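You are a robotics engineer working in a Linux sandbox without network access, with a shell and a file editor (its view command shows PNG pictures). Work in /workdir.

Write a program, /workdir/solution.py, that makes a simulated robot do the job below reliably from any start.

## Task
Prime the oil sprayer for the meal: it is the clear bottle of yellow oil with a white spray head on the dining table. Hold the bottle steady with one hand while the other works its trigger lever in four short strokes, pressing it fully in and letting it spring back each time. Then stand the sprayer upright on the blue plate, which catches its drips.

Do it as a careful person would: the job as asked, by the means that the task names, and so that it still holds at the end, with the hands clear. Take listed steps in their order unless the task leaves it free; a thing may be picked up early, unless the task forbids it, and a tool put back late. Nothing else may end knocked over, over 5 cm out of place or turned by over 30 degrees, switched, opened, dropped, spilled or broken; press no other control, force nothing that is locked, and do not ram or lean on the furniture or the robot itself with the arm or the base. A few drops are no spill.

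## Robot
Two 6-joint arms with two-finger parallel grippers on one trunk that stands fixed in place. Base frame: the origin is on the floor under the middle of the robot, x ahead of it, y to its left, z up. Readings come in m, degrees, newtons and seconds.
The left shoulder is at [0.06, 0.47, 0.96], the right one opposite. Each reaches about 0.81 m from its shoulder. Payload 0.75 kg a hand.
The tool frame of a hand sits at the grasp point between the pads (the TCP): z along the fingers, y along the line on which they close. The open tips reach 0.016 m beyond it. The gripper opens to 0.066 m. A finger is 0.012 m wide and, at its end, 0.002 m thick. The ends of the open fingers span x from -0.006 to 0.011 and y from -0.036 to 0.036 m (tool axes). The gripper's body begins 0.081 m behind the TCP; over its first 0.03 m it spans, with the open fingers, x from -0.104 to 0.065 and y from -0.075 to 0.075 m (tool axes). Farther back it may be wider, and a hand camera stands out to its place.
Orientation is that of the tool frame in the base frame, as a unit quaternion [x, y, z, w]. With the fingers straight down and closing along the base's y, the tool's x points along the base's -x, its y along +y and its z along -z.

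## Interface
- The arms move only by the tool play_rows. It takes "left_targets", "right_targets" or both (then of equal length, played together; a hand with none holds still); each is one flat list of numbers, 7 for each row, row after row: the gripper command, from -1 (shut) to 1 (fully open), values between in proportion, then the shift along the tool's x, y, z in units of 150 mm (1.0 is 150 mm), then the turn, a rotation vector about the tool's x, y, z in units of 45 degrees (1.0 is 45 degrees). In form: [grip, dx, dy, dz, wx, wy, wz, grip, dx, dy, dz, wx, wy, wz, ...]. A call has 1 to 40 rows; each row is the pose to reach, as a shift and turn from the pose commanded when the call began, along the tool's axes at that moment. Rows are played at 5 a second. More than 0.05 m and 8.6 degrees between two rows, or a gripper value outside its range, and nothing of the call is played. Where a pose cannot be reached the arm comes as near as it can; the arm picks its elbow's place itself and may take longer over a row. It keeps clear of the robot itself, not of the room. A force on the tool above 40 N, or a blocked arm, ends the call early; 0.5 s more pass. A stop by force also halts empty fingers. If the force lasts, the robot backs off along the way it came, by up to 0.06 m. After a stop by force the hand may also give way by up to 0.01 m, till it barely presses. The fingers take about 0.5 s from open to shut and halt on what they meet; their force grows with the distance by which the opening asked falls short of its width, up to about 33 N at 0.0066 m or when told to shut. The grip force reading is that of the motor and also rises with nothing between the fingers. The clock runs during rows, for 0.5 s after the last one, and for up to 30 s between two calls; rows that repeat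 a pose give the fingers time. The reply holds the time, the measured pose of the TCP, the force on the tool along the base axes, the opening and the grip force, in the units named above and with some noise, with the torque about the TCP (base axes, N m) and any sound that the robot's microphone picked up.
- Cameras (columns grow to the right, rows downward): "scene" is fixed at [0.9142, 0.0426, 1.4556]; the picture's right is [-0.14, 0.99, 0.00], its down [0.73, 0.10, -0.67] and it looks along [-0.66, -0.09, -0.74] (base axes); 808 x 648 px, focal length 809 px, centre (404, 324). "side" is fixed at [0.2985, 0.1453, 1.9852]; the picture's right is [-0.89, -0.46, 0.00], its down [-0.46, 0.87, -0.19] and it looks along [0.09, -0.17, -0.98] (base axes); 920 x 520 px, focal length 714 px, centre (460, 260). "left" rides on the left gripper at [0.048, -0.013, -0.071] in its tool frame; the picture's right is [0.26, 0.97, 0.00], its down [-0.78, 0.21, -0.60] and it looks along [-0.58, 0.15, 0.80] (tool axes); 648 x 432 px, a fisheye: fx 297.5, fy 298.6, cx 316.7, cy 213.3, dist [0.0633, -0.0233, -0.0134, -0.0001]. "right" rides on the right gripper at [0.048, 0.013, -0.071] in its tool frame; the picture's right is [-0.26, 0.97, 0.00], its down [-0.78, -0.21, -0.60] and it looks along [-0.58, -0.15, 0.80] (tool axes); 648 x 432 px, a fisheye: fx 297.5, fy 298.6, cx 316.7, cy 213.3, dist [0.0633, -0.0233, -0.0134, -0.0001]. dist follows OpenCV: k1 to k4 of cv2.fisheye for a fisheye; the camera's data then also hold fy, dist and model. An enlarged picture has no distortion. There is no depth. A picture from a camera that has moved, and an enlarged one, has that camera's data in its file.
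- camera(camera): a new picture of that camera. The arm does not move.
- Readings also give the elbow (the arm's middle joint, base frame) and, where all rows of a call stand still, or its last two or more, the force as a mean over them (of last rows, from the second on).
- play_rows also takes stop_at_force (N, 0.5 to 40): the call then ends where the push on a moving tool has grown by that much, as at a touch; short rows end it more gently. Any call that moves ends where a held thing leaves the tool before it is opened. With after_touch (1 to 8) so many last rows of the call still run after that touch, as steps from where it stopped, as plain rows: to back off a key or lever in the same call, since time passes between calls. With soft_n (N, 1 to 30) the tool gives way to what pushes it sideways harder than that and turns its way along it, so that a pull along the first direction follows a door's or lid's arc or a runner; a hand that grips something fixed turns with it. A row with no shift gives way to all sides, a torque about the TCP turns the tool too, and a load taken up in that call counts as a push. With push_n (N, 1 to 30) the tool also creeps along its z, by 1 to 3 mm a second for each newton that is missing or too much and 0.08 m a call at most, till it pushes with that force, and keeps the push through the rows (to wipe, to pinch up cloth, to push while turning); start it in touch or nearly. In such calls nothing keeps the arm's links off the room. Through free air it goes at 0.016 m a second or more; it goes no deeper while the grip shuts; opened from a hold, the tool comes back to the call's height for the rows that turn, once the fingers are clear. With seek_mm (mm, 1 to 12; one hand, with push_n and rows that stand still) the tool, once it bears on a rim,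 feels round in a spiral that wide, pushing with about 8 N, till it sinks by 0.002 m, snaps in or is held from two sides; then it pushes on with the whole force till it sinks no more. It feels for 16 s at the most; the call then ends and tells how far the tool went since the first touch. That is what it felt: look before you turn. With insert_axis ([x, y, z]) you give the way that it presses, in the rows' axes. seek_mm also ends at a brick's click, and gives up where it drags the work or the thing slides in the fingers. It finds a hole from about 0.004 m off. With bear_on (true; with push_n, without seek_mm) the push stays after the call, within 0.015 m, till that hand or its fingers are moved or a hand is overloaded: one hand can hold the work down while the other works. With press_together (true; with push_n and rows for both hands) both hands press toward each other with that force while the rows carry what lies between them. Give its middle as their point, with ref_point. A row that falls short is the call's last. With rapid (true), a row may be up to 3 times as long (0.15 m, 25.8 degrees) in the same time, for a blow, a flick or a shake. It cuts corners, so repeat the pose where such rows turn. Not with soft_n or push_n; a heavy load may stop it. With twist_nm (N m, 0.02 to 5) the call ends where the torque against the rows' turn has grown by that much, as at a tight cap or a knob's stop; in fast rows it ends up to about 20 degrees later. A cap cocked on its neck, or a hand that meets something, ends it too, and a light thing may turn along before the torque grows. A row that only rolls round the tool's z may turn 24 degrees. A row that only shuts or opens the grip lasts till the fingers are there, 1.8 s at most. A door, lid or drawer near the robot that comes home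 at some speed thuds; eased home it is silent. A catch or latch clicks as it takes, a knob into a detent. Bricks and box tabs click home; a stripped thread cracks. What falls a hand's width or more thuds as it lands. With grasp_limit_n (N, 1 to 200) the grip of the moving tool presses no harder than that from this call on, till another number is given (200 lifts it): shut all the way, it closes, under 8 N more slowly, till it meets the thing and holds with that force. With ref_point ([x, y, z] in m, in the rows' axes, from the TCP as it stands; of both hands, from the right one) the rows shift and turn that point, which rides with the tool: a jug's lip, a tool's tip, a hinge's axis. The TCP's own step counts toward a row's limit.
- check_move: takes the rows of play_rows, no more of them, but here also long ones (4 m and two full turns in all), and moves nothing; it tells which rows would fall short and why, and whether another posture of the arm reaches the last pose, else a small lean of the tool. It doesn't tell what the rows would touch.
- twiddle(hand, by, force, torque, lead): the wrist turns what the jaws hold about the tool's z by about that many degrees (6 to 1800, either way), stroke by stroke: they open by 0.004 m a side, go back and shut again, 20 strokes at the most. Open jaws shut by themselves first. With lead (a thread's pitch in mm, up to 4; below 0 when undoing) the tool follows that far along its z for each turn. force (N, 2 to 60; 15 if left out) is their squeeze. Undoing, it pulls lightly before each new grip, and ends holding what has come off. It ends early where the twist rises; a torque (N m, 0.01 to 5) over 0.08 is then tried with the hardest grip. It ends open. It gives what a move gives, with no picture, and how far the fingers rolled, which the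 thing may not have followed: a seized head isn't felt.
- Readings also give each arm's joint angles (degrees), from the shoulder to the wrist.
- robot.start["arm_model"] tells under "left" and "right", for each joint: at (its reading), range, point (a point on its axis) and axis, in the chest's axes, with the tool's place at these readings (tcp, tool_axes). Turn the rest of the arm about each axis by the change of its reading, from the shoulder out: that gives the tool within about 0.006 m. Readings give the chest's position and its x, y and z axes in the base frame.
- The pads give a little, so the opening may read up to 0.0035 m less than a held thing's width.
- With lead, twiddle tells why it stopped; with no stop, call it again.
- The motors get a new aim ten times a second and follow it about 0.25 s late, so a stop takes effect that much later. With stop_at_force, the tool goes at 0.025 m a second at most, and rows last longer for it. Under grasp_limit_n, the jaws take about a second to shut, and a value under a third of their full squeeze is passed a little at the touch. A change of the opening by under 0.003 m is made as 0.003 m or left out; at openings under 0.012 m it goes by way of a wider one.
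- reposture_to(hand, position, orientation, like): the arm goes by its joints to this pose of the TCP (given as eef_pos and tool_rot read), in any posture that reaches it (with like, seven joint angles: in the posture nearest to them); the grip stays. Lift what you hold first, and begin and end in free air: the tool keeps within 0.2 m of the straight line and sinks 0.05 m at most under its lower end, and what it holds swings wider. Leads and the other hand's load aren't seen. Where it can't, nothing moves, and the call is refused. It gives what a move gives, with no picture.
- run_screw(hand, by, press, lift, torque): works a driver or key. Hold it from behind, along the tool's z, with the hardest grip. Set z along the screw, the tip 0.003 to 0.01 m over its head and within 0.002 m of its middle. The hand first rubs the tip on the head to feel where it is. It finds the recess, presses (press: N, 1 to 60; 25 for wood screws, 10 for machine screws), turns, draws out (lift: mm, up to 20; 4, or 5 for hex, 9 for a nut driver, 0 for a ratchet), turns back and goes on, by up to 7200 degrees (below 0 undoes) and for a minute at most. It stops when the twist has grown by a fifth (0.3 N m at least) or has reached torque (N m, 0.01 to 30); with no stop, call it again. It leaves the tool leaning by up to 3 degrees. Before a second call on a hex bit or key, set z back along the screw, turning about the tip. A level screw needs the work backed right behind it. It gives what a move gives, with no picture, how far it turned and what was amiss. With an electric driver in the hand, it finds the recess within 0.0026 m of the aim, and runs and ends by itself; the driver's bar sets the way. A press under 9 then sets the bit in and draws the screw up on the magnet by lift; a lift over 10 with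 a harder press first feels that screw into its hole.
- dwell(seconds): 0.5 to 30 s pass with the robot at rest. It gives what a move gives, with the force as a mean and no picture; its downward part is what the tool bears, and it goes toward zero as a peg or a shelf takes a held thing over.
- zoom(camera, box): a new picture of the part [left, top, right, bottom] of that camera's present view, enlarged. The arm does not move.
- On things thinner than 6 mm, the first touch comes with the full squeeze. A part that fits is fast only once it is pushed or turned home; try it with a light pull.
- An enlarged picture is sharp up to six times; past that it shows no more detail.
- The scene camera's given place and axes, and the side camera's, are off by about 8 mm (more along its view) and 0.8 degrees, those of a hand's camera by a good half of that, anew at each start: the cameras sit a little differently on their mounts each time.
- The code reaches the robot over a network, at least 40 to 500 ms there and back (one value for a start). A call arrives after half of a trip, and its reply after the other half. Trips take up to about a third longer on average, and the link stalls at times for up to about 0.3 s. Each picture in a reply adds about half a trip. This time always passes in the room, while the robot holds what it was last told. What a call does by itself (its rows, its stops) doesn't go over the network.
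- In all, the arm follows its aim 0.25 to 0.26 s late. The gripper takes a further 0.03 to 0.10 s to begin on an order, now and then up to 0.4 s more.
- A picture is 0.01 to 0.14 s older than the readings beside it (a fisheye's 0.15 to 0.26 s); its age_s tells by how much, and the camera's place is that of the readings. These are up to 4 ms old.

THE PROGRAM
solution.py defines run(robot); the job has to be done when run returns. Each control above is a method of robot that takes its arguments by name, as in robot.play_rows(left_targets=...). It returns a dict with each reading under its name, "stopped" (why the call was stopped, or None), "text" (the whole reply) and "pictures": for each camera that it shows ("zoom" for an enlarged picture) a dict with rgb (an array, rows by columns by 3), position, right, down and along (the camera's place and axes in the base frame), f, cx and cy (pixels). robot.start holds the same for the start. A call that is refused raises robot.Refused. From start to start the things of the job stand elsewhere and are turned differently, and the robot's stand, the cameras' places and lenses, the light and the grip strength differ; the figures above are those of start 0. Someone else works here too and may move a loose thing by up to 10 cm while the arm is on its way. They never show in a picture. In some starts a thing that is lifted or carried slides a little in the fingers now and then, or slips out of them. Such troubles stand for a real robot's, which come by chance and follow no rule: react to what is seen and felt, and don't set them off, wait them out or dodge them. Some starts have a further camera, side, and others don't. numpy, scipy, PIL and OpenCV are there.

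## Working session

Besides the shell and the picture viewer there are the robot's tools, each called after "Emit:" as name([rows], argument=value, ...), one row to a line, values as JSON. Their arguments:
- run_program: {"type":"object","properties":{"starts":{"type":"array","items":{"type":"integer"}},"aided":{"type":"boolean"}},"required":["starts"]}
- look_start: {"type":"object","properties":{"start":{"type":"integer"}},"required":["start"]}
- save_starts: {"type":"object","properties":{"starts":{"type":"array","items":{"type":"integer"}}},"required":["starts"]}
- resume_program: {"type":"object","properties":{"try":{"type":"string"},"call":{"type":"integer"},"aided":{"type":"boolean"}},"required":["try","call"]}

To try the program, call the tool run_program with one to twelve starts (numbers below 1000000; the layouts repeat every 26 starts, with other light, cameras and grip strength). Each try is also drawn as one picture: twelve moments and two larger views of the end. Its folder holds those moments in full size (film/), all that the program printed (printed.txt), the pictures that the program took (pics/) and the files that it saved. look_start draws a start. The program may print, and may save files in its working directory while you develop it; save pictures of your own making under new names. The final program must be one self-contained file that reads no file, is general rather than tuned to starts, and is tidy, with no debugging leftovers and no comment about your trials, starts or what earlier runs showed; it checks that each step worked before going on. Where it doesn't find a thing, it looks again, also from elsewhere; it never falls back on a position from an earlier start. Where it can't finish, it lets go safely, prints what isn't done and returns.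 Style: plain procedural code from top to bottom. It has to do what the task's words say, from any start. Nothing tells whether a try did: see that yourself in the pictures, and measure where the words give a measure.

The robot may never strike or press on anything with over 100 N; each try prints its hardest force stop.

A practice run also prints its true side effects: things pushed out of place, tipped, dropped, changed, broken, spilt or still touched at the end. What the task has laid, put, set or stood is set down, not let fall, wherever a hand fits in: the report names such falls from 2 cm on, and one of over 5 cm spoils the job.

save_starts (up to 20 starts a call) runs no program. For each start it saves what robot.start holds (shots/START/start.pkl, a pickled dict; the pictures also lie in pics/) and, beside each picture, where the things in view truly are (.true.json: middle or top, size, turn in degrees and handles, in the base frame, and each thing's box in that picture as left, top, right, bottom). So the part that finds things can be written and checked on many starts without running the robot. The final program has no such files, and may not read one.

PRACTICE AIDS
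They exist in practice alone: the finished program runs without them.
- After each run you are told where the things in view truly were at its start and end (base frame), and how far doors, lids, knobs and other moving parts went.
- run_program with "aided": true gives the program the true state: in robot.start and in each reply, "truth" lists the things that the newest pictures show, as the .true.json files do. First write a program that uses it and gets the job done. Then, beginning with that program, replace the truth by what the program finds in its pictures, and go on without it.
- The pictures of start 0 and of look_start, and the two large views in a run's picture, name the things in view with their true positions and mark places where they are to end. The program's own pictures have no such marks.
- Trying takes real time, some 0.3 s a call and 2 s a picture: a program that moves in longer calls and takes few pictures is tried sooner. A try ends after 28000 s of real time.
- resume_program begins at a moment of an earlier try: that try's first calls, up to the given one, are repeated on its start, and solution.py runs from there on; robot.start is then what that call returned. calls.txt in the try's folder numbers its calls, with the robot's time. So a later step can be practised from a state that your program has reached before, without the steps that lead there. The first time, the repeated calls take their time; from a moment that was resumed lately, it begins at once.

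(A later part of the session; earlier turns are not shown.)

```bash
cd /workdir; ls; cp -r src bak/src_run052b; cat tools/build.sh; wc -l src/*; tools/build.sh dev/log.py; wc -l solution.py; ls runs | tail -30
```

```text
__pycache__
bak
dev
exp
log.txt
pics
runs
shots
solution.py
src
start0
tools
#!/bin/bash
cd /workdir; cat src/*.py "$@" > solution.py; python3 -m py_compile solution.py && wc -l solution.py
   81 src/00_head.py
  525 src/10_vision.py
  197 src/20_motion.py
  143 src/30_plan.py
  589 src/40_job.py
 1535 total
1626 solution.py
1626 solution.py
050_start130
050_start131
050_start132
050_start133
050_start134
050_start135
051_start113
051_start127
051_start157
051_start159
051_start161
051_start169
051_start172
051_start173
051_start175
051_start176
051_start177
051_start179
052_start127
052_start175
052_start176
052_start177
052_start179
052_start183
052_start185
052_start187
052_start191
052_start195
052_start198
052_start199
```

```bash
cd /workdir; cat src/00_head.py src/10_vision.py
```

```text
from contextlib import suppress
from types import SimpleNamespace

import cv2
import numpy as np
from scipy.ndimage import gaussian_filter1d, map_coordinates, maximum_filter1d
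from scipy.spatial.transform import Rotation

UP = np.array([0.0, 0.0, 1.0])
TABLE = 0.75
PLATE_RADIUS = 0.105
PLATE_RIM = 0.02
PLATE_FLOOR = 0.005
OBSTACLE_RADIUS = 0.04
OIL_RADIUS, OIL_HEIGHTS = 0.0277, (0.005, 0.095)
NECK_RADIUS, NECK_HEIGHTS = 0.0224, (0.136, 0.171)
HEAD_RADIUS, HEAD_HEIGHTS = 0.0233, (0.176, 0.24)
MIDDLE = np.array([0.0, 0.0, 0.09])
PIVOT = np.array([0.0311, 0.0, 0.22])
TRIGGER_RADIUS = 0.0046
TRIGGER_LENGTH = 0.055
TRIGGER_SLANT = 19.7
TRIGGER_STOP = 19.9
TRIGGER_IN = 18.4
TRIGGER_OUT = 10.0
WEAK_MERIT, FAIR_MERIT, GOOD_MERIT, SURE_MERIT = 1.45, 1.7, 1.9, 2.1
NOZZLE_ANGLES = np.arange(-180, 180, 4)
FINGER = np.array([[-0.0223, 0.0056, -0.04], [-0.0018, 0.0, 0.0178], [0.0079, 0.0, 0.0178],
                   [0.0079, 0.0027, 0.0178], [0.0162, 0.0191, -0.022]])

SIDE = {"left": 1, "right": -1}
OTHER = {"left": "right", "right": "left"}
SHOULDER = {hand: np.array([0.06, 0.47 * side, 0.96]) for hand, side in SIDE.items()}
MIRROR = {"left": np.array([-1, 1, 1, -1, 1, -1]), "right": np.ones(6)}
UPPER_ARM = np.array([0.06, 0.0, 0.3])
FOREARM = 0.3
HAND = 0.2
SAG = np.array([0.0, -1.3, -0.55, 0.0, 0.0, 0.0])
SLACK = np.array([0.15, 1.05, 0.5, 0.0, 0.0, 0.0])
SLACK_GAIN = 10
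GIVE = np.array([0.38, 0.32, 0.3, 0.45, 0.45, 3.0])
WEIGHT = 3.5
ROW_UNITS = np.repeat([0.15, np.radians(45)], 3)

PLATFORM_FRONT = 0.18
GRASP_HEIGHT = 0.112
GRASP_PITCH = 15
WAY_BACK = 0.09
LOOK_PITCH = 30
LOOK_DISTANCE = 0.14
PRESS_POINT = np.array([0.05, 0.0, 0.176])
PRESS_OVERLAP = 0.009
UNBRACED = np.array([0.0, 1.3, 0.63, 0.0, 0.0, 0.0])
LIGHTEST_PUSH = 8
HARDEST_PUSH = 30
PRESS_ROLL = 6
PRESS_PITCH = 8
FINGER_WEDGE = -7.4
EASY_STRETCH, LONGEST_STRETCH = 0.55, 0.58
HOVER = 0.038
LEG = 0.05
DIRECTIONS = np.arange(-150, 151, 5)
REGRASP_COST = 2.5
SNAG_COST = 1.5
EASY_LIFT, HARDEST_LIFT, EASY_LOWERING = 2.06, 2.13, 2.26
CLEARANCE = 0.17
NEAR_LOOKOUT = (70, -12, 81, -12, 103, 52)
LOOKOUTS = [(40, -18, 87, -3, 93, 10), (29, -3, 70, 3, 108, -30), (13, 13, 49, 10, 113, -63)]
HELD_OPENING = 0.058
GLASS_GRIPS, NECK_GRIPS = (0.08, 0.154), (0.144, 0.185)
GREATEST_SKEW = 16
READY_GAP = 0.036
STROKES = 4
ATTEMPTS = 30
FRUITLESS_GRASPS = 8


class Trouble(Exception):
    """A step did not go as planned."""


# ---------------------------------------------------------------- geometry

def unit(v):
    return v / (np.linalg.norm(v, axis=-1, keepdims=True) + 1e-15)


def turn(axis, degrees):
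    return Rotation.from_euler(axis, degrees, degrees=True).as_matrix()


def spin(vector):
    return Rotation.from_rotvec(vector).as_matrix()


def wrap(degrees):
    return (degrees + 180) % 360 - 180


def heading(degrees):
    return np.array([np.cos(np.radians(degrees)), np.sin(np.radians(degrees)), 0.0])


def azimuth(v):
    return np.degrees(np.arctan2(v[1], v[0]))


def on_table(point):
    return np.append(point[:2], TABLE)


def grid(*axes):
    return np.stack(np.meshgrid(*axes, indexing="ij"), -1).reshape(-1, len(axes))


def span(half, step):
    count = round(half / step)
    return np.arange(-count, count + 1) * step


def cylinder(radius, low, high, rounding):
    """Points on an upright cylinder with rounded rims."""
    rings = []
    for a in np.radians([0, 22, 45, 68, 90]):
        r, rise = radius - rounding * (1 - np.cos(a)), rounding * (1 - np.sin(a))
        rings += [(r, low + rise), (r, high - rise)]
    return np.array([r * heading(a) + z * UP for r, z in rings for a in range(0, 360, 10)])


def sprayer_part(name, pressed=0.0):
    """Points on a convex part, in the sprayer's frame: z up from its foot, x along the nozzle."""
    if name == "trigger":
        return PIVOT + ROD @ turn("y", pressed - TRIGGER_SLANT).T
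    return PARTS[name]


PARTS = {"oil": cylinder(OIL_RADIUS, *OIL_HEIGHTS, 0.002),
         "neck": cylinder(NECK_RADIUS, *NECK_HEIGHTS, 0.0),
         "head": cylinder(HEAD_RADIUS, *HEAD_HEIGHTS, 0.005),
         "nozzle": grid([0.020, 0.0366], [-0.0105, 0.0105], [0.225, 0.239])}
CUES = {"oil": "yellow", "neck": "lab", "head": "lab", "nozzle": "lab", "trigger": "lab"}
TABLE_SPOTS = grid(np.arange(0.2, 0.9, 0.006), np.arange(-0.6, 0.55, 0.006), [TABLE])
ROD = cylinder(TRIGGER_RADIUS, -TRIGGER_LENGTH, 0.0, 0.0)[:72]


# ---------------------------------------------------------------- pictures

def colour_gains(rgb):
    """Gains that take out a camera's colour cast, judged by the greys among wood and floor."""
    pixels = rgb[::4, ::4].reshape(-1, 3).astype(float)
    pixels = pixels[(pixels.min(1) > 20) & (pixels.max(1) < 245)]
    warmth = pixels[:, 0] / pixels[:, 2]
    low, high = np.percentile(warmth, [12, 24])
    greys = pixels[(warmth >= low) & (warmth <= high)]
    return np.clip(np.median(greys[:, 1:2] / greys, axis=0) * [0.97, 1, 1.05], 0.7, 1.4)


def make_view(picture, gains):
    """A picture's camera model together with the colour maps that the fits work on."""
    rgb = cv2.GaussianBlur((picture["rgb"] * gains / 255).astype(np.float32), (0, 0), 0.9)
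    red, green, blue = cv2.split(rgb)
    yellow = (np.minimum(red, green) - blue - 0.7 * np.abs(0.9 * red - green)) / (red + 0.04)
    rgb = np.minimum(rgb, 1)
    lab = cv2.cvtColor(rgb, cv2.COLOR_RGB2Lab)
    lightness, redness, warmth = cv2.split(lab)
    chroma, hue = cv2.cartToPolar(redness, warmth, angleInDegrees=True)
    return {"eye": np.array(picture["position"], float),
            "axes": np.array([picture["right"], picture["down"], picture["along"]], float),
            "focal": np.array([picture["f"], picture.get("fy", picture["f"])]),
            "centre": np.array([picture["cx"], picture["cy"]]),
            "dist": picture["dist"] if picture.get("model") == "fisheye" else None,
            "size": np.array(rgb.shape[1::-1]),
            "rgb": rgb,
            "lab": lab,
            "wood": 1.0 * (chroma > 10) * (hue > 40) * (hue < 74),
            "yellow": np.clip((yellow - 0.03) / 0.35, 0, 1),
            "deep yellow": np.clip((yellow - 0.28) / 0.15, 0, 1),
            "blue": np.clip(((blue - green) / (blue + 0.04) - 0.14) / 0.1, 0, 1),
            "teal": np.clip(-redness - 1.9, 0, 1) * (warmth < -3) * (warmth > -22) * (lightness < 72),
            "screens": []}


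def project(view, points):
    local = (points - view["eye"]) @ view["axes"].T
    if view["dist"] is None:
        flat = local[..., :2] / np.maximum(local[..., 2:], 1e-3)
    else:
        radius = np.linalg.norm(local[..., :2], axis=-1, keepdims=True) + 1e-12
        angle = np.minimum(np.arctan2(radius, local[..., 2:]), 1.3)
        bent = angle * np.polyval([*view["dist"][::-1], 1], angle ** 2)
        flat = local[..., :2] / radius * bent
    return view["centre"] + view["focal"] * flat


def read(image, pixels):
    """Bilinear samples of an image at an array of pixels."""
    at = [pixels[..., 1], pixels[..., 0]]
    if image.ndim == 2:
        return map_coordinates(image, at, order=1, mode="nearest")
    return np.stack([read(image[..., c], pixels) for c in range(3)], -1)


def in_sight(view, points, border=3):
    """Which points lie inside the picture and not behind the hand's own fingers."""
    pixels = project(view, points)
    seen = ((pixels > border) & (pixels < view["size"] - 1 - border)).all(-1)
    if view["dist"] is not None:
        seen &= np.linalg.norm(pixels - view["centre"], axis=-1) < 305
    rays = unit(points - view["eye"])
    for normals in view["screens"]:
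        seen &= (rays @ normals.T > 0.012).any(-1)
    return seen


def edge_profiles(view, points, outward, reach, cue):
    """Edge strength (0 to 1) at each whole pixel along the outward normals of outline points."""
    pixels = project(view, points)
    normals = unit(project(view, points + 1e-4 * outward) - pixels)
    line = pixels[:, None] + np.arange(-reach - 1, reach + 2)[:, None] * normals[:, None]
    sideways = normals[:, None, ::-1] * [1.5, -1.5]
    values = sum(read(view[cue], line + k * sideways) for k in (-1, 0, 1)) / 3
    drop = values[:, :-2] - values[:, 2:]
    if cue == "yellow":
        strength = np.maximum(drop, 0) / 0.15 * np.clip(2 - 2 * values[:, 2:], 0, 1)
    else:
        strength = np.linalg.norm(drop, axis=-1) / 4.0
    return pixels, normals, strength ** 2 / (1 + strength ** 2), strength


def match_scores(view, points, outward, cue, moved, blur):
    """Summed edge strength for several displaced copies (first axis of moved) of an outline."""
    pixels = project(view, points)
    normals = unit(project(view, points + 1e-4 * outward) - pixels)
    offsets = np.round(((project(view, moved) - pixels) * normals).sum(-1)).astype(int)
    reach = min(np.abs(offsets).max(), 200) + 3
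    edges = gaussian_filter1d(edge_profiles(view, points, outward, reach, cue)[2], blur, axis=1)
    found = edges[np.arange(len(points)), np.clip(offsets + reach, 0, 2 * reach)]
    return (found * in_sight(view, moved)).sum(-1)


def snap(view, outlines, place, values, mean, spread, widths):
    """Adjust values so that the placed outlines lie on the picture's edges.

    outlines(values) lists (name, cue, points, outward) and place(name, points, values) carries
    them into the view's frame; mean and spread hold the values where the picture says little.
    """
    values, spread = np.array(values, float), np.array(spread, float)
    for width in widths:
        targets = []
        for name, cue, points, outward in outlines(values):
            here = place(name, points, values)
            reach = int(2 * width) + 2
            pixels, normals, edges, raw = edge_profiles(
                view, here, place(name, points + outward, values) - here, reach, cue)
            near = np.exp(-0.5 * (np.arange(-reach, reach + 1) / width) ** 2)
            peaks = np.zeros_like(edges)
            peaks[:, 1:-1] = (raw[:, 1:-1] >= raw[:, 2:]) & (raw[:, 1:-1] > raw[:, :-2])
            best = np.clip((peaks * edges * near).argmax(1), 1, 2 * reach - 1)
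            rows = np.arange(len(best))
            before, top, after = raw[rows, best - 1], raw[rows, best], raw[rows, best + 1]
            fine = np.clip((after - before) / np.maximum(2 * (2 * top - before - after), 1e-6), -.5, .5)
            targets.append((name, points, pixels + (best - reach + fine)[:, None] * normals, normals,
                            (peaks * edges)[rows, best] * in_sight(view, here)))
        if not targets:
            return values, {}

        def misses(v):
            return [((project(view, place(name, points, v)) - goal) * normals).sum(-1)
                    for name, points, goal, normals, _ in targets]

        strength = np.concatenate([target[4] for target in targets])
        miss = np.concatenate(misses(values))
        slope = np.stack([(np.concatenate(misses(values + 1e-3 * step)) - miss) * 1e3
                          for step in np.diag(spread)], 1)
        change = np.zeros(len(values))
        for softness in (width, width / 2, width / 3):
            weight = strength / (1 + ((miss + slope @ change) / softness) ** 2) / 4
            change = np.linalg.solve(slope.T @ (slope * weight[:, None]) + np.eye(len(values)),
                                     (mean - values) / spread - slope.T @ (weight * miss))
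        values = values + change * spread
    return values, {target[0]: float(np.mean(target[4] * (np.abs(miss) < 1.5)))
                    for target, miss in zip(targets, misses(values))}


# ---------------------------------------------------------------- the hand cameras

def finger_edges(opening, eye):
    """For each finger, the three edges that outline it to the hand camera, with outward normals."""
    fingers = []
    for side in (-1, 1):
        corners = (FINGER + [0, opening / 2, 0]) * [1, side, 1]
        edges = []
        for a, b in ((corners[0], corners[1]), (corners[1], corners[2]), (corners[3], corners[4])):
            normal = unit(np.cross(a - eye, b - eye))
            edges.append((a, b, normal * np.sign(normal @ (eye - corners.mean(0)))))
        fingers.append(edges)
    return fingers


def calibrate_mount(view, tcp, tool, opening):
    """Where a hand camera truly sits in its tool frame, from the outline of the open fingers."""
    eye, axes = (view["eye"] - tcp) @ tool, view["axes"] @ tool
    view = dict(view, eye=eye, axes=axes)
    edges = sum(finger_edges(opening, eye), [])
    along = [np.linspace(0.1, 0.9, 4 + int(300 * np.linalg.norm(b - a))) for a, b, _ in edges]
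    points = np.array([a + t * (b - a) for (a, b, _), ts in zip(edges, along) for t in ts])
    outward = np.array([normal for (_, _, normal), ts in zip(edges, along) for _ in ts])
    shifts = grid(*[span(0.012, 0.0012)] * 3)
    scores = match_scores(view, points, outward, "lab", points + shifts[:, None], 1.5)
    values, quality = snap(view, lambda v: [("fingers", "lab", points, outward)],
                           lambda _, p, v: eye + (p - eye) @ spin(v[3:]).T + v[:3],
                           [*shifts[scores.argmax()], 0, 0, 0], np.zeros(6),
                           [0.004] * 3 + [0.006] * 3, [4, 3, 2, 2])
    twist = spin(values[3:])
    return {"eye": eye - values[:3] @ twist, "axes": axes @ twist, "quality": quality["fingers"]}


def mounted(view, mount, tcp, tool, opening):
    """A hand camera's view, placed by its calibrated mount in the frame of that arm's readings."""
    screens = [np.array([tool @ normal for _, _, normal in edges])
               for edges in finger_edges(opening, mount["eye"])]
    return dict(view, eye=tcp + tool @ mount["eye"], axes=mount["axes"] @ tool.T, screens=screens)


# ---------------------------------------------------------------- finding the sprayer

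def outline(cloud, eye, count):
    """Evenly spaced points on the outline of a convex cloud seen from eye, with outward normals."""
    rays = cloud - eye
    forward = unit(rays.mean(0))
    across = np.linalg.svd(forward[None])[2][1:]
    flat = rays @ across.T / (rays @ forward)[:, None]
    hull = cv2.convexHull(flat.astype(np.float32) * 1000, returnPoints=False).ravel()
    hull = np.append(hull, hull[0])
    arc = np.append(0, np.cumsum(np.linalg.norm(np.diff(flat[hull], axis=0), axis=1)))
    at = (np.arange(count) + 0.5) / count * arc[-1]
    points = np.stack([np.interp(at, arc, cloud[hull, k]) for k in range(3)], 1)
    normals = unit(np.cross(np.diff(cloud[hull], axis=0)[np.searchsorted(arc, at) - 1], points - eye))
    return points, normals * np.sign(normals @ -forward)[:, None]


def part_outline(name, eye, pressed=0.0):
    """The outline of a part that the head leaves visible, all in the sprayer's frame."""
    count = {"oil": 90, "neck": 70, "head": 70, "nozzle": 20, "trigger": 44}[name]
    points, outward = outline(sprayer_part(name, pressed), eye, count)
    if name in ("neck", "head"):
        return points, outward
    path = points[:, None] + unit(eye - points)[:, None] * np.arange(0, 0.2, 0.004)[:, None]
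    covered = (np.hypot(path[..., 0], path[..., 1]) < HEAD_RADIUS + 0.001) \
        & (path[..., 2] > 0.135) & (path[..., 2] < 0.239)
    free = ~covered.any(1)
    return points[free], outward[free]


def placed_outline(view, pose, name):
    points, outward = part_outline(name, (view["eye"] - pose["foot"]) @ pose["axes"], pose["pressed"])
    return pose["foot"] + points @ pose["axes"].T, outward @ pose["axes"].T


def upright(foot, nozzle=0.0):
    return {"foot": np.array(foot, float), "axes": turn("z", nozzle), "pressed": 0.0}


def refine_sprayer(view, pose, names, spread, widths):
    """Snap the named parts to the picture. spread: position (m), lean, nozzle, trigger (degrees)."""
    def posed(v):
        axes = pose["axes"] @ spin([v[3], v[4], 0]) @ turn("z", v[5])
        return dict(pose, foot=pose["foot"] + (pose["axes"] - axes) @ MIDDLE + v[:3], axes=axes,
                    pressed=pose["pressed"] + v[6])

    def outlines(v):
        now = posed(v)
        found = []
        for name in names:
            points, outward = part_outline(name, (view["eye"] - now["foot"]) @ now["axes"], now["pressed"])
            seen = in_sight(view, now["foot"] + points @ now["axes"].T)
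            points, outward = points[seen], outward[seen]
            if name == "trigger":
                back = turn("y", now["pressed"])
                points, outward = PIVOT + (points - PIVOT) @ back, outward @ back
            if len(points) > 3:
                found.append((name, CUES[name], points, outward))
        return found

    def place(name, points, v):
        now = posed(v)
        if name == "trigger":
            points = PIVOT + (points - PIVOT) @ turn("y", now["pressed"]).T
        return now["foot"] + points @ now["axes"].T

    position, lean, nozzle, trigger = spread
    values, quality = snap(view, outlines, place, np.zeros(7), np.zeros(7),
                           [position] * 3 + [np.radians(lean)] * 2 + [nozzle, trigger], widths)
    return dict(posed(values), quality=quality)


def silhouettes(view, feet, axes, radius, low, high):
    """For many poses of a cylinder at once: pixels on its outline, their outward normals and which are in sight."""
    height = ((view["eye"] - feet) * axes).sum(1, keepdims=True)
    radial = view["eye"] - feet - height * axes
    graze = np.arccos(np.minimum(radius / np.linalg.norm(radial, axis=1, keepdims=True), 1))
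    part, level = np.linspace(0, 1, 7)[:-1], np.zeros(6)
    angles = np.hstack([graze + level, graze + part * (2 * np.pi * (height > high) - 2 * graze),
                        level - graze, part * (2 * graze - 2 * np.pi * (height < low)) - graze])[..., None]
    heights = low + (high - low) * np.hstack([part, level + 1, 1 - part, level])[:, None]
    toward = unit(radial)[:, None]
    corners = feet[:, None] + heights * axes[:, None] \
        + radius * (np.cos(angles) * toward + np.sin(angles) * np.cross(axes[:, None], toward))
    pixels = project(view, corners)
    sides = np.roll(pixels, -1, 1) - pixels
    return pixels + sides / 2, unit(sides[..., ::-1] * [-1, 1]), in_sight(view, (corners + np.roll(corners, -1, 1)) / 2)


def oriented_edges(view):
    """Maps of edge strength, one for each of eight directions across the edge. Clutter scores near zero."""
    if "edges" not in view:
        dx, dy = (cv2.Sobel(view["lab"], cv2.CV_32F, *order) / 16 for order in ((1, 0), (0, 1)))
        power = np.array([((dx * np.cos(a) + dy * np.sin(a)) ** 2).sum(-1) for a in np.arange(8) * np.pi / 8], np.float32)
        power = power / (1 + power) * (power / (power.max(0) + 1e-6)) ** 4
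        view["edges"] = power - 0.7 * power.mean(0)
    return view["edges"]


def pose_scores(view, feet, axes, blur, lower):
    """How well many poses of the head and a lower part, the oil or the neck, agree with a blurred picture.

    Outlines should lie along edges. The oil's has yellow inside it only, and the glass below the neck has none.
    """
    def at(pixels):
        return tuple(np.clip(np.round(pixels).astype(int), 0, view["size"] - 1).T[::-1].swapaxes(1, 2))

    def mean(values, seen):
        return (values * seen).sum(1) / (seen.sum(1) + 4)

    def edge_score(pixels, normals, seen):
        direction = np.round(np.arctan2(normals[..., 1], normals[..., 0]) * 8 / np.pi).astype(int) % 8
        return mean(edges[(direction, *at(pixels))], seen)

    edges = np.tanh(np.array([cv2.GaussianBlur(edge, (0, 0), blur) for edge in oriented_edges(view)]) * blur)
    head = edge_score(*silhouettes(view, feet, axes, HEAD_RADIUS, *HEAD_HEIGHTS))
    yellow = cv2.GaussianBlur(view["yellow"], (0, 0), blur / 2)
    if lower == "neck":
        clear = feet[:, None] + np.array([[0.12], [0.128]]) * axes[:, None]
        stain = (yellow[at(project(view, clear))] * in_sight(view, clear)).mean(1)
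        return head + edge_score(*silhouettes(view, feet, axes, NECK_RADIUS, *NECK_HEIGHTS)) - 0.6 * stain
    pixels, normals, seen = silhouettes(view, feet, axes, OIL_RADIUS, *OIL_HEIGHTS)
    inside, outside = (yellow[at(pixels + side * (1 + blur) * normals)] for side in (-1, 1))
    return head + mean(1.3 * inside - outside, seen) + 0.6 * edge_score(pixels, normals, seen)


def merit(pose):
    return sum(pose["quality"].values())


def fit_sprayer(view, pose, reach, lean, lower="oil"):
    """The bottle's axis in one picture, from a pose that may be off by reach (one for each of its axes, or for all) and lean.

    A swarm of poses is thinned out and resampled ever more finely; its best members are snapped to the edges.
    """
    random = np.random.default_rng(0)
    middle = pose["foot"] + GRASP_HEIGHT * pose["axes"][:, 2]
    ranges = np.append(np.broadcast_to(reach, 3), np.radians([lean, lean]))
    pixel = np.linalg.norm(middle - view["eye"]) / view["focal"][0]
    swarm = random.uniform(-1, 1, (5000, 5))
    for spread in (0.16, 0.11, 0.07, 0.045, 0.03, 0.02):
        leans = spin((swarm * ranges)[:, 3:] @ pose["axes"].T[:2])
        axes = leans @ pose["axes"][:, 2]
        feet = middle + (swarm * ranges)[:, :3] @ pose["axes"].T - GRASP_HEIGHT * axes
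        blur = np.clip(0.8 * spread * np.max(reach) / pixel, 1.5, 12)
        order = np.argsort(0.02 * (swarm ** 2).sum(1) - pose_scores(view, feet, axes, blur, lower))
        swarm = np.repeat(swarm[order[:120]], 12, 0) + random.normal(0, spread, (1440, 5)) * [1, 1, 1, 1.5, 1.5]
    starts = [pose] + [dict(pose, foot=feet[k], axes=leans[k] @ pose["axes"]) for k in order[[0, 15]]]
    fits = [refine_sprayer(view, start, [lower, "head"], (0.01, min(lean / 2, 4), 1, 1), [4, 3, 2, 2]) for start in starts]
    for fit in fits:
        fit["quality"]["match"] = pose_scores(view, fit["foot"][None], fit["axes"].T[2:], 2.0, lower)[0]
    return max(fits, key=lambda fit: merit(fit) + 0.1 * (fit is fits[0]))


def nozzle_scores(view, pose):
    """How well the picture supports each of NOZZLE_ANGLES as the nozzle's azimuth."""
    face = pose["foot"] + np.linspace(0.18, 0.23, 8)[:, None] * pose["axes"][:, 2]
    white = np.median(read(view["lab"], project(view, face)), axis=0)
    blur = max(1.0, 0.001 * view["focal"][0] / np.linalg.norm(face[0] - view["eye"]))
    reach = int(3 * blur)
    near = np.exp(-0.5 * (np.arange(-reach, reach + 1) / (1.5 * blur)) ** 2)
    scores = np.zeros(len(NOZZLE_ANGLES))
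    for k, angle in enumerate(NOZZLE_ANGLES):
        for name in ("nozzle", "trigger"):
            points, outward = placed_outline(view, pointed(pose, angle), name)
            seen = in_sight(view, points)
            points, outward = points[seen], outward[seen]
            if len(points):
                edges = (edge_profiles(view, points, outward, reach, "lab")[2] * near).max(1)
                colour = read(view["lab"], project(view, points - 0.003 * outward)) - white
                alike = np.exp(-0.5 * ((colour / [25, 8, 10]) ** 2).sum(1))
                scores[k] += (edges * alike - 0.3).sum()
    return scores


def nozzle_guess(angle, weight):
    """Scores for NOZZLE_ANGLES that stand for what is known of the nozzle's azimuth beforehand."""
    return weight * np.exp(-0.5 * (wrap(NOZZLE_ANGLES - angle) / 12) ** 2)


def pointed(pose, angle):
    """The pose, turned about the bottle's axis to have its nozzle at an azimuth."""
    return dict(pose, axes=pose["axes"] @ turn("z", angle - azimuth(pose["axes"][:, 0])))


def support(view, pose, name):
    """How closely the picture's edges follow the outline of a part."""
    points, outward = placed_outline(view, pose, name)
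    edges = edge_profiles(view, points, outward, 2, "lab")[2]
    return (edges @ [0.1, 0.25, 0.3, 0.25, 0.1] - 0.3) @ in_sight(view, points)


def fit_trigger(view, pose):
    """A closely seen sprayer's pose, now also with how far its trigger is pressed."""
    pose = refine_sprayer(view, pose, ["oil", "neck"], (0.003, 2, 1, 0.01), [6, 4, 3, 2])
    trials = []
    for lean, twist in grid(span(3, 1.5), span(6, 2)):
        axes = pose["axes"] @ turn("YZ", [lean, twist])
        turned = dict(pose, axes=axes, foot=pose["foot"] + (pose["axes"] - axes) @ MIDDLE)
        body = (support(view, turned, "neck") + support(view, turned, "head")) / 4
        trials.append((body + support(view, turned, "nozzle") - 0.02 * twist ** 2, turned))
    trials = [(score, dict(turned, pressed=angle)) for score, turned in trials for angle in range(-3, 24)]
    pose = max(trials, key=lambda trial: trial[0] + support(view, trial[1], "trigger"))[1]
    return refine_sprayer(view, pose, list(CUES), (0.001, 0.5, 2, 2), [2, 2, 2])


def convincing(pose):
    """Whether a fit is good enough to stand for the sprayer without any earlier sighting."""
    return merit(pose) > SURE_MERIT and pose["quality"].get("oil", 0) > 0.35


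def credit(pose):
    """How much a fit found by a search counts. One that leans far may be of a yellow mug before something white."""
    return max(merit(pose) - 3 * np.linalg.norm(pose["axes"][:2, 2]) - 1.2, 0.1)


def share(view, image, spots, sideways, heights, nearer=0.0):
    """For each spot on the table, the mean of an image over a panel that stands there facing the camera."""
    across = unit(np.cross(UP, spots - view["eye"]))
    panel = grid(sideways, heights)
    points = (spots + nearer * np.cross(UP, across))[:, None] + panel[:, :1] * across[:, None] + panel[:, 1:] * UP
    seen = in_sight(view, points)
    return (read(image, project(view, points)) * seen).sum(1) / np.maximum(seen.sum(1), len(panel) / 2)


def search_sprayer(view, level, lean):
    """The best fit among the spots on a level that look like yellow oil under a white head, or None."""
    oil, lab = view["deep yellow"], view["lab"]
    tint = np.hypot(lab[..., 1], lab[..., 2]) / (lab[..., 0] + 1)
    white = np.clip((lab[..., 0] - 35) / 25, 0, 1) * np.clip((0.42 - tint) / 0.15, 0, 1)
    spots = TABLE_SPOTS + (level - TABLE) * UP
    spots = spots[share(view, oil, spots, [0], [0.02, 0.07]) > 0.3]
    body = share(view, oil, spots, [-0.02, 0, 0.02], [0.01, 0.04, 0.07, 0.09])
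    beside = share(view, oil, spots, [-0.035, 0.035], [0.02, 0.05, 0.08]) \
        + 0.5 * share(view, oil, spots, [-0.015, 0.015], [0.135, 0.15])
    head = share(view, white, spots, [-0.015, 0, 0.015], [0.18, 0.205, 0.23])
    scores = (body - 0.8 * beside) * (0.3 + 0.7 * head)
    fits = []
    while len(fits) < 4 and scores.max(initial=0) > 0.3:
        spot = spots[scores.argmax()]
        fits.append(fit_sprayer(view, upright(spot), 0.025, lean))
        scores[np.linalg.norm(spots - spot, axis=1) < 0.05] = 0
    fits = [fit for fit in fits if convincing(fit) and abs(fit["foot"][2] - level) < 0.06]
    return max(fits, key=credit, default=None)


# ---------------------------------------------------------------- finding the plate, the obstacles and bare table

def search_plate(view):
    """The middle of the blue plate, at the table's height, or None if too little of it shows to tell.

    It is the disc that covers most blue and least wood; what hides it or shines on it counts for nothing.
    """
    step = 0.003
    ahead, across = np.arange(0.15, 0.95, step), span(PLATE_RADIUS, step)
    spots = grid(ahead, span(0.6, step), [TABLE + PLATE_RIM])
    evidence = read(view["blue"] - view["wood"], project(view, spots)) * in_sight(view, spots)
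    disc = np.hypot(across, across[:, None]) < PLATE_RADIUS
    scores = cv2.filter2D(evidence.reshape(len(ahead), -1), -1, disc / disc.sum(), borderType=cv2.BORDER_CONSTANT)
    best = spots[scores.ravel() > scores.max() - 0.012]
    return on_table(best.mean(0)) if scores.max() > 0.25 and np.ptp(best, axis=0).max() < 0.03 else None


def search_obstacles(view, foot, plate):
    """Spots where a mug, a jug or the like, as wide as OBSTACLE_RADIUS, seems to stand."""
    spots = TABLE_SPOTS[(np.linalg.norm(TABLE_SPOTS - foot, axis=1) > 0.095)
                        & (np.linalg.norm(TABLE_SPOTS - plate, axis=1) > PLATE_RADIUS + 0.015)][::2]
    glaze = np.maximum(view["deep yellow"], view["teal"])
    return spots[share(view, glaze, spots, [-0.022, 0, 0.022], [0.02, 0.045, 0.07], 0.033) > 0.8]


def search_room(views, foot, plate):
    """Spots near the plate that have nothing but it, the sprayer and the table's reddish wood all round them.

    The table's legs are of that wood too, so no spot lies much nearer to the robot than those two things.
    """
    spots = plate + grid(span(0.25, 0.025), span(0.25, 0.025), [0])
    spots = spots[(np.linalg.norm(spots - plate, axis=1) < 0.26) & (spots[:, 0] > min(foot[0], plate[0]) - 0.03)]
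    points = spots[:, None] + [r * heading(a) for r in (0.04, 0.08) for a in range(0, 360, 15)]
    bare = np.any([(read(view["wood"], project(view, points)) > 0.5) & in_sight(view, points) for view in views], axis=0)
    bare |= (np.linalg.norm(points - foot, axis=2) < 0.05) | (np.linalg.norm(points - plate, axis=2) < PLATE_RADIUS + 0.02)
    return spots[bare.mean(1) > 0.96]
```

Emit:
run_program(starts=[209,214,224,229,231,225,235,240,250,255,257,218], aided=false)

```text
start 209: the program ran to its end; ended at 329 s after 175 calls; force stops 0; side effects: none; picture: runs/053_start209/film.png
truly, at the start (base frame, m): oil sprayer middle [0.343, -0.22, 0.87], turned 175.0 degrees; oil sprayer trigger middle [0.38, -0.224, 0.943], turned to -0.0 degrees (shut 0.0, open 20.0); side plate middle [0.544, 0.019, 0.761], turned 130.0 degrees; mug middle [0.323, -0.418, 0.798], turned -155.0 degrees; tea jug middle [0.653, -0.378, 0.807], turned -115.0 degrees
truly, at the end (base frame, m): oil sprayer middle [0.547, 0.015, 0.875], turned 11.0 degrees; oil sprayer trigger middle [0.51, 0.007, 0.948], turned to -0.0 degrees (shut 0.0, open 20.0); side plate middle [0.544, 0.019, 0.761], turned 131.0 degrees; mug middle [0.323, -0.418, 0.798], turned -155.0 degrees
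truly, parts that move: oil sprayer trigger turns from 0 (shut) to 20 (open) degrees: -0 at the start, -0 to 20 on the way, -0 at the end
The sprayer is primed and stands on the blue plate.

start 214: the program ran to its end; ended at 349 s after 186 calls; force stops 0; side effects: none; picture: runs/053_start214/film.png
truly, at the start (base frame, m): oil sprayer middle [0.559, -0.042, 0.87], turned -9.0 degrees; oil sprayer trigger middle [0.522, -0.037, 0.943], turned to -0.0 degrees (shut 0.0, open 20.0); side plate middle [0.51, 0.12, 0.761], turned 90.0 degrees; mug middle [0.624, -0.317, 0.798], turned -110.0 degrees
truly, at the end (base frame, m): oil sprayer middle [0.511, 0.114, 0.875], turned 59.0 degrees; oil sprayer trigger middle [0.491, 0.082, 0.948], turned to -0.0 degrees (shut 0.0, open 20.0); side plate middle [0.51, 0.12, 0.761], turned 90.0 degrees
truly, parts that move: oil sprayer trigger turns from 0 (shut) to 20 (open) degrees: -0 at the start, -0 to 20 on the way, -0 at the end
The sprayer is primed and stands on the blue plate.

start 224: the program ran to its end; ended at 384 s after 178 calls; force stops 0; side effects: none; picture: runs/053_start224/film.png
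truly, at the start (base frame, m): oil sprayer middle [0.341, -0.148, 0.87], turned -23.0 degrees; oil sprayer trigger middle [0.307, -0.134, 0.943], turned to -0.0 degrees (shut 0.0, open 20.0); side plate middle [0.52, -0.055, 0.761], turned 132.0 degrees; mug middle [0.322, -0.418, 0.798], turned -155.0 degrees; tea jug middle [0.653, -0.378, 0.807], turned -115.0 degrees; dinner plate middle [0.481, -0.58, 0.761], turned 45.0 degrees
truly, at the end (base frame, m): oil sprayer middle [0.516, -0.061, 0.875], turned -23.0 degrees; oil sprayer trigger middle [0.482, -0.047, 0.948], turned to -0.0 degrees (shut 0.0, open 20.0); side plate middle [0.52, -0.055, 0.761], turned 132.0 degrees; mug middle [0.322, -0.418, 0.798], turned -155.0 degrees
truly, parts that move: oil sprayer trigger turns from 0 (shut) to 20 (open) degrees: -0 at the start, -0 to 20 on the way, -0 at the end
The sprayer is primed and stands on the blue plate.

start 229: the program ran to its end; ended at 296 s after 165 calls; force stops 0; side effects: none; picture: runs/053_start229/film.png
truly, at the start (base frame, m): oil sprayer middle [0.675, -0.129, 0.87], turned -8.0 degrees; oil sprayer trigger middle [0.638, -0.125, 0.943], turned to -0.0 degrees (shut 0.0, open 20.0); side plate middle [0.508, -0.008, 0.761], turned 6.0 degrees; mug middle [0.624, -0.417, 0.798], turned -110.0 degrees
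truly, at the end (base frame, m): oil sprayer middle [0.51, -0.007, 0.875], turned -6.0 degrees; oil sprayer trigger middle [0.472, -0.003, 0.948], turned to -0.0 degrees (shut 0.0, open 20.0); side plate middle [0.508, -0.008, 0.761], turned 6.0 degrees
truly, parts that move: oil sprayer trigger turns from 0 (shut) to 20 (open) degrees: -0 at the start, -0 to 20 on the way, -0 at the end
The sprayer is primed and stands on the blue plate.

start 231: the program ran to its end; ended at 276 s after 169 calls; force stops 0; side effects: none; picture: runs/053_start231/film.png
truly, at the start (base frame, m): oil sprayer middle [0.318, -0.196, 0.87], turned -109.0 degrees; oil sprayer trigger middle [0.33, -0.16, 0.943], turned to -0.0 degrees (shut 0.0, open 20.0); side plate middle [0.526, 0.006, 0.761], turned -47.0 degrees; mug middle [0.322, -0.418, 0.798], turned -155.0 degrees
truly, at the end (base frame, m): oil sprayer middle [0.532, 0.008, 0.875], turned -10.0 degrees; oil sprayer trigger middle [0.495, 0.015, 0.948], turned to -0.0 degrees (shut 0.0, open 20.0); side plate middle [0.526, 0.006, 0.761], turned -47.0 degrees; mug middle [0.322, -0.418, 0.798], turned -155.0 degrees
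truly, parts that move: oil sprayer trigger turns from 0 (shut) to 20 (open) degrees: -0 at the start, -0 to 20 on the way, -0 at the end
The sprayer is primed and stands on the blue plate.

start 225: the program ran to its end; ended at 332 s after 198 calls; force stops 1, the hardest at 40 N; side effects: none; picture: runs/053_start225/film.png
truly, at the start (base frame, m): oil sprayer middle [0.526, -0.168, 0.87], turned 101.0 degrees; oil sprayer trigger middle [0.533, -0.205, 0.943], turned to -0.0 degrees (shut 0.0, open 20.0); side plate middle [0.525, 0.064, 0.761], turned 0.0 degrees
truly, at the end (base frame, m): oil sprayer middle [0.525, 0.07, 0.875], turned -25.0 degrees; oil sprayer trigger middle [0.492, 0.086, 0.948], turned to -0.0 degrees (shut 0.0, open 20.0); side plate middle [0.525, 0.064, 0.761], turned 0.0 degrees
truly, parts that move: oil sprayer trigger turns from 0 (shut) to 20 (open) degrees: -0 at the start, -0 to 20 on the way, -0 at the end
The sprayer is primed and stands on the blue plate.

start 235: the program ran to its end; ended at 345 s after 186 calls; force stops 0; side effects: none; picture: runs/053_start235/film.png
truly, at the start (base frame, m): oil sprayer middle [0.343, -0.22, 0.87], turned 175.0 degrees; oil sprayer trigger middle [0.38, -0.224, 0.943], turned to -0.0 degrees (shut 0.0, open 20.0); side plate middle [0.544, 0.019, 0.761], turned 130.0 degrees; mug middle [0.322, -0.418, 0.798], turned -155.0 degrees
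truly, at the end (base frame, m): oil sprayer middle [0.545, 0.011, 0.875], turned 15.0 degrees; oil sprayer trigger middle [0.509, 0.001, 0.948], turned to -0.0 degrees (shut 0.0, open 20.0); side plate middle [0.544, 0.019, 0.761], turned 130.0 degrees; mug middle [0.322, -0.418, 0.798], turned -155.0 degrees
truly, parts that move: oil sprayer trigger turns from 0 (shut) to 20 (open) degrees: -0 at the start, -0 to 20 on the way, -0 at the end
The sprayer is primed and stands on the blue plate.

start 240: the program ran to its end; ended at 182 s after 113 calls; force stops 0; side effects: none; picture: runs/053_start240/film.png
truly, at the start (base frame, m): oil sprayer middle [0.559, -0.042, 0.87], turned -9.0 degrees; oil sprayer trigger middle [0.522, -0.036, 0.943], turned to -0.0 degrees (shut 0.0, open 20.0); side plate middle [0.51, 0.12, 0.761], turned 90.0 degrees; mug middle [0.624, -0.317, 0.798], turned -110.0 degrees
truly, at the end (base frame, m): oil sprayer middle [0.516, 0.126, 0.875], turned -21.0 degrees; oil sprayer trigger middle [0.481, 0.139, 0.948], turned to -0.0 degrees (shut 0.0, open 20.0); side plate middle [0.51, 0.12, 0.761], turned 90.0 degrees
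truly, parts that move: oil sprayer trigger turns from 0 (shut) to 20 (open) degrees: -0 at the start, -0 to 20 on the way, -0 at the end
The sprayer is primed and stands on the blue plate.

start 250: the program ran to its end; ended at 376 s after 216 calls; force stops 0; side effects: none; picture: runs/053_start250/film.png
truly, at the start (base frame, m): oil sprayer middle [0.341, -0.148, 0.87], turned -23.0 degrees; oil sprayer trigger middle [0.307, -0.134, 0.943], turned to -0.0 degrees (shut 0.0, open 20.0); side plate middle [0.52, -0.055, 0.761], turned 132.0 degrees; mug middle [0.322, -0.418, 0.798], turned -155.0 degrees; tea jug middle [0.653, -0.378, 0.807], turned -115.0 degrees
truly, at the end (base frame, m): oil sprayer middle [0.516, -0.051, 0.875], turned 12.0 degrees; oil sprayer trigger middle [0.479, -0.059, 0.948], turned to -0.0 degrees (shut 0.0, open 20.0); side plate middle [0.52, -0.055, 0.761], turned 132.0 degrees; mug middle [0.322, -0.418, 0.798], turned -155.0 degrees
truly, parts that move: oil sprayer trigger turns from 0 (shut) to 20 (open) degrees: -0 at the start, -0 to 20 on the way, -0 at the end
Starting again: a move of the right hand was stopped: stopped in row 6 (right hand): the held thing left the tool; the commanded pose is now the measured one
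Starting again: the bottle has slid in the fingers
The sprayer is primed and stands on the blue plate.

start 255: the program ran to its end; ended at 271 s after 171 calls; force stops 0; side effects: none; picture: runs/053_start255/film.png
truly, at the start (base frame, m): oil sprayer middle [0.675, -0.129, 0.87], turned -8.0 degrees; oil sprayer trigger middle [0.638, -0.125, 0.943], turned to -0.0 degrees (shut 0.0, open 20.0); side plate middle [0.508, -0.008, 0.761], turned 6.0 degrees
truly, at the end (base frame, m): oil sprayer middle [0.503, -0.002, 0.875], turned -12.0 degrees; oil sprayer trigger middle [0.466, 0.006, 0.948], turned to -0.0 degrees (shut 0.0, open 20.0); side plate middle [0.508, -0.008, 0.761], turned 6.0 degrees
truly, parts that move: oil sprayer trigger turns from 0 (shut) to 20 (open) degrees: -0 at the start, -0 to 20 on the way, -0 at the end
The sprayer is primed and stands on the blue plate.

start 257: the program ran to its end; ended at 316 s after 171 calls; force stops 0; side effects: none; picture: runs/053_start257/film.png
truly, at the start (base frame, m): oil sprayer middle [0.318, -0.196, 0.87], turned -109.0 degrees; oil sprayer trigger middle [0.33, -0.16, 0.943], turned to -0.0 degrees (shut 0.0, open 20.0); side plate middle [0.526, 0.006, 0.761], turned -47.0 degrees; mug middle [0.323, -0.418, 0.798], turned -155.0 degrees; tea jug middle [0.653, -0.378, 0.807], turned -115.0 degrees; dinner plate middle [0.481, -0.58, 0.761], turned 45.0 degrees
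truly, at the end (base frame, m): oil sprayer middle [0.529, 0.005, 0.875], turned -178.0 degrees; oil sprayer trigger middle [0.567, 0.007, 0.948], turned to -0.0 degrees (shut 0.0, open 20.0); side plate middle [0.526, 0.006, 0.761], turned -47.0 degrees; mug middle [0.323, -0.418, 0.798], turned -155.0 degrees
truly, parts that move: oil sprayer trigger turns from 0 (shut) to 20 (open) degrees: -0 at the start, -0 to 20 on the way, -0 at the end
The sprayer is primed and stands on the blue plate.

start 218: the program ran to its end; ended at 204 s after 111 calls; force stops 0; side effects: none; picture: runs/053_start218/film.png
truly, at the start (base frame, m): oil sprayer middle [0.545, -0.191, 0.87], turned -142.0 degrees; oil sprayer trigger middle [0.575, -0.167, 0.943], turned to -0.0 degrees (shut 0.0, open 20.0); side plate middle [0.483, -0.018, 0.761], turned -91.0 degrees; mug middle [0.624, -0.367, 0.798], turned -110.0 degrees
truly, at the end (base frame, m): oil sprayer middle [0.474, -0.012, 0.875], turned 2.0 degrees; oil sprayer trigger middle [0.436, -0.013, 0.948], turned to -0.0 degrees (shut 0.0, open 20.0); side plate middle [0.483, -0.018, 0.761], turned -91.0 degrees
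truly, parts that move: oil sprayer trigger turns from 0 (shut) to 20 (open) degrees: -0 at the start, -0 to 20 on the way, -0 at the end
The sprayer is primed and stands on the blue plate.
```

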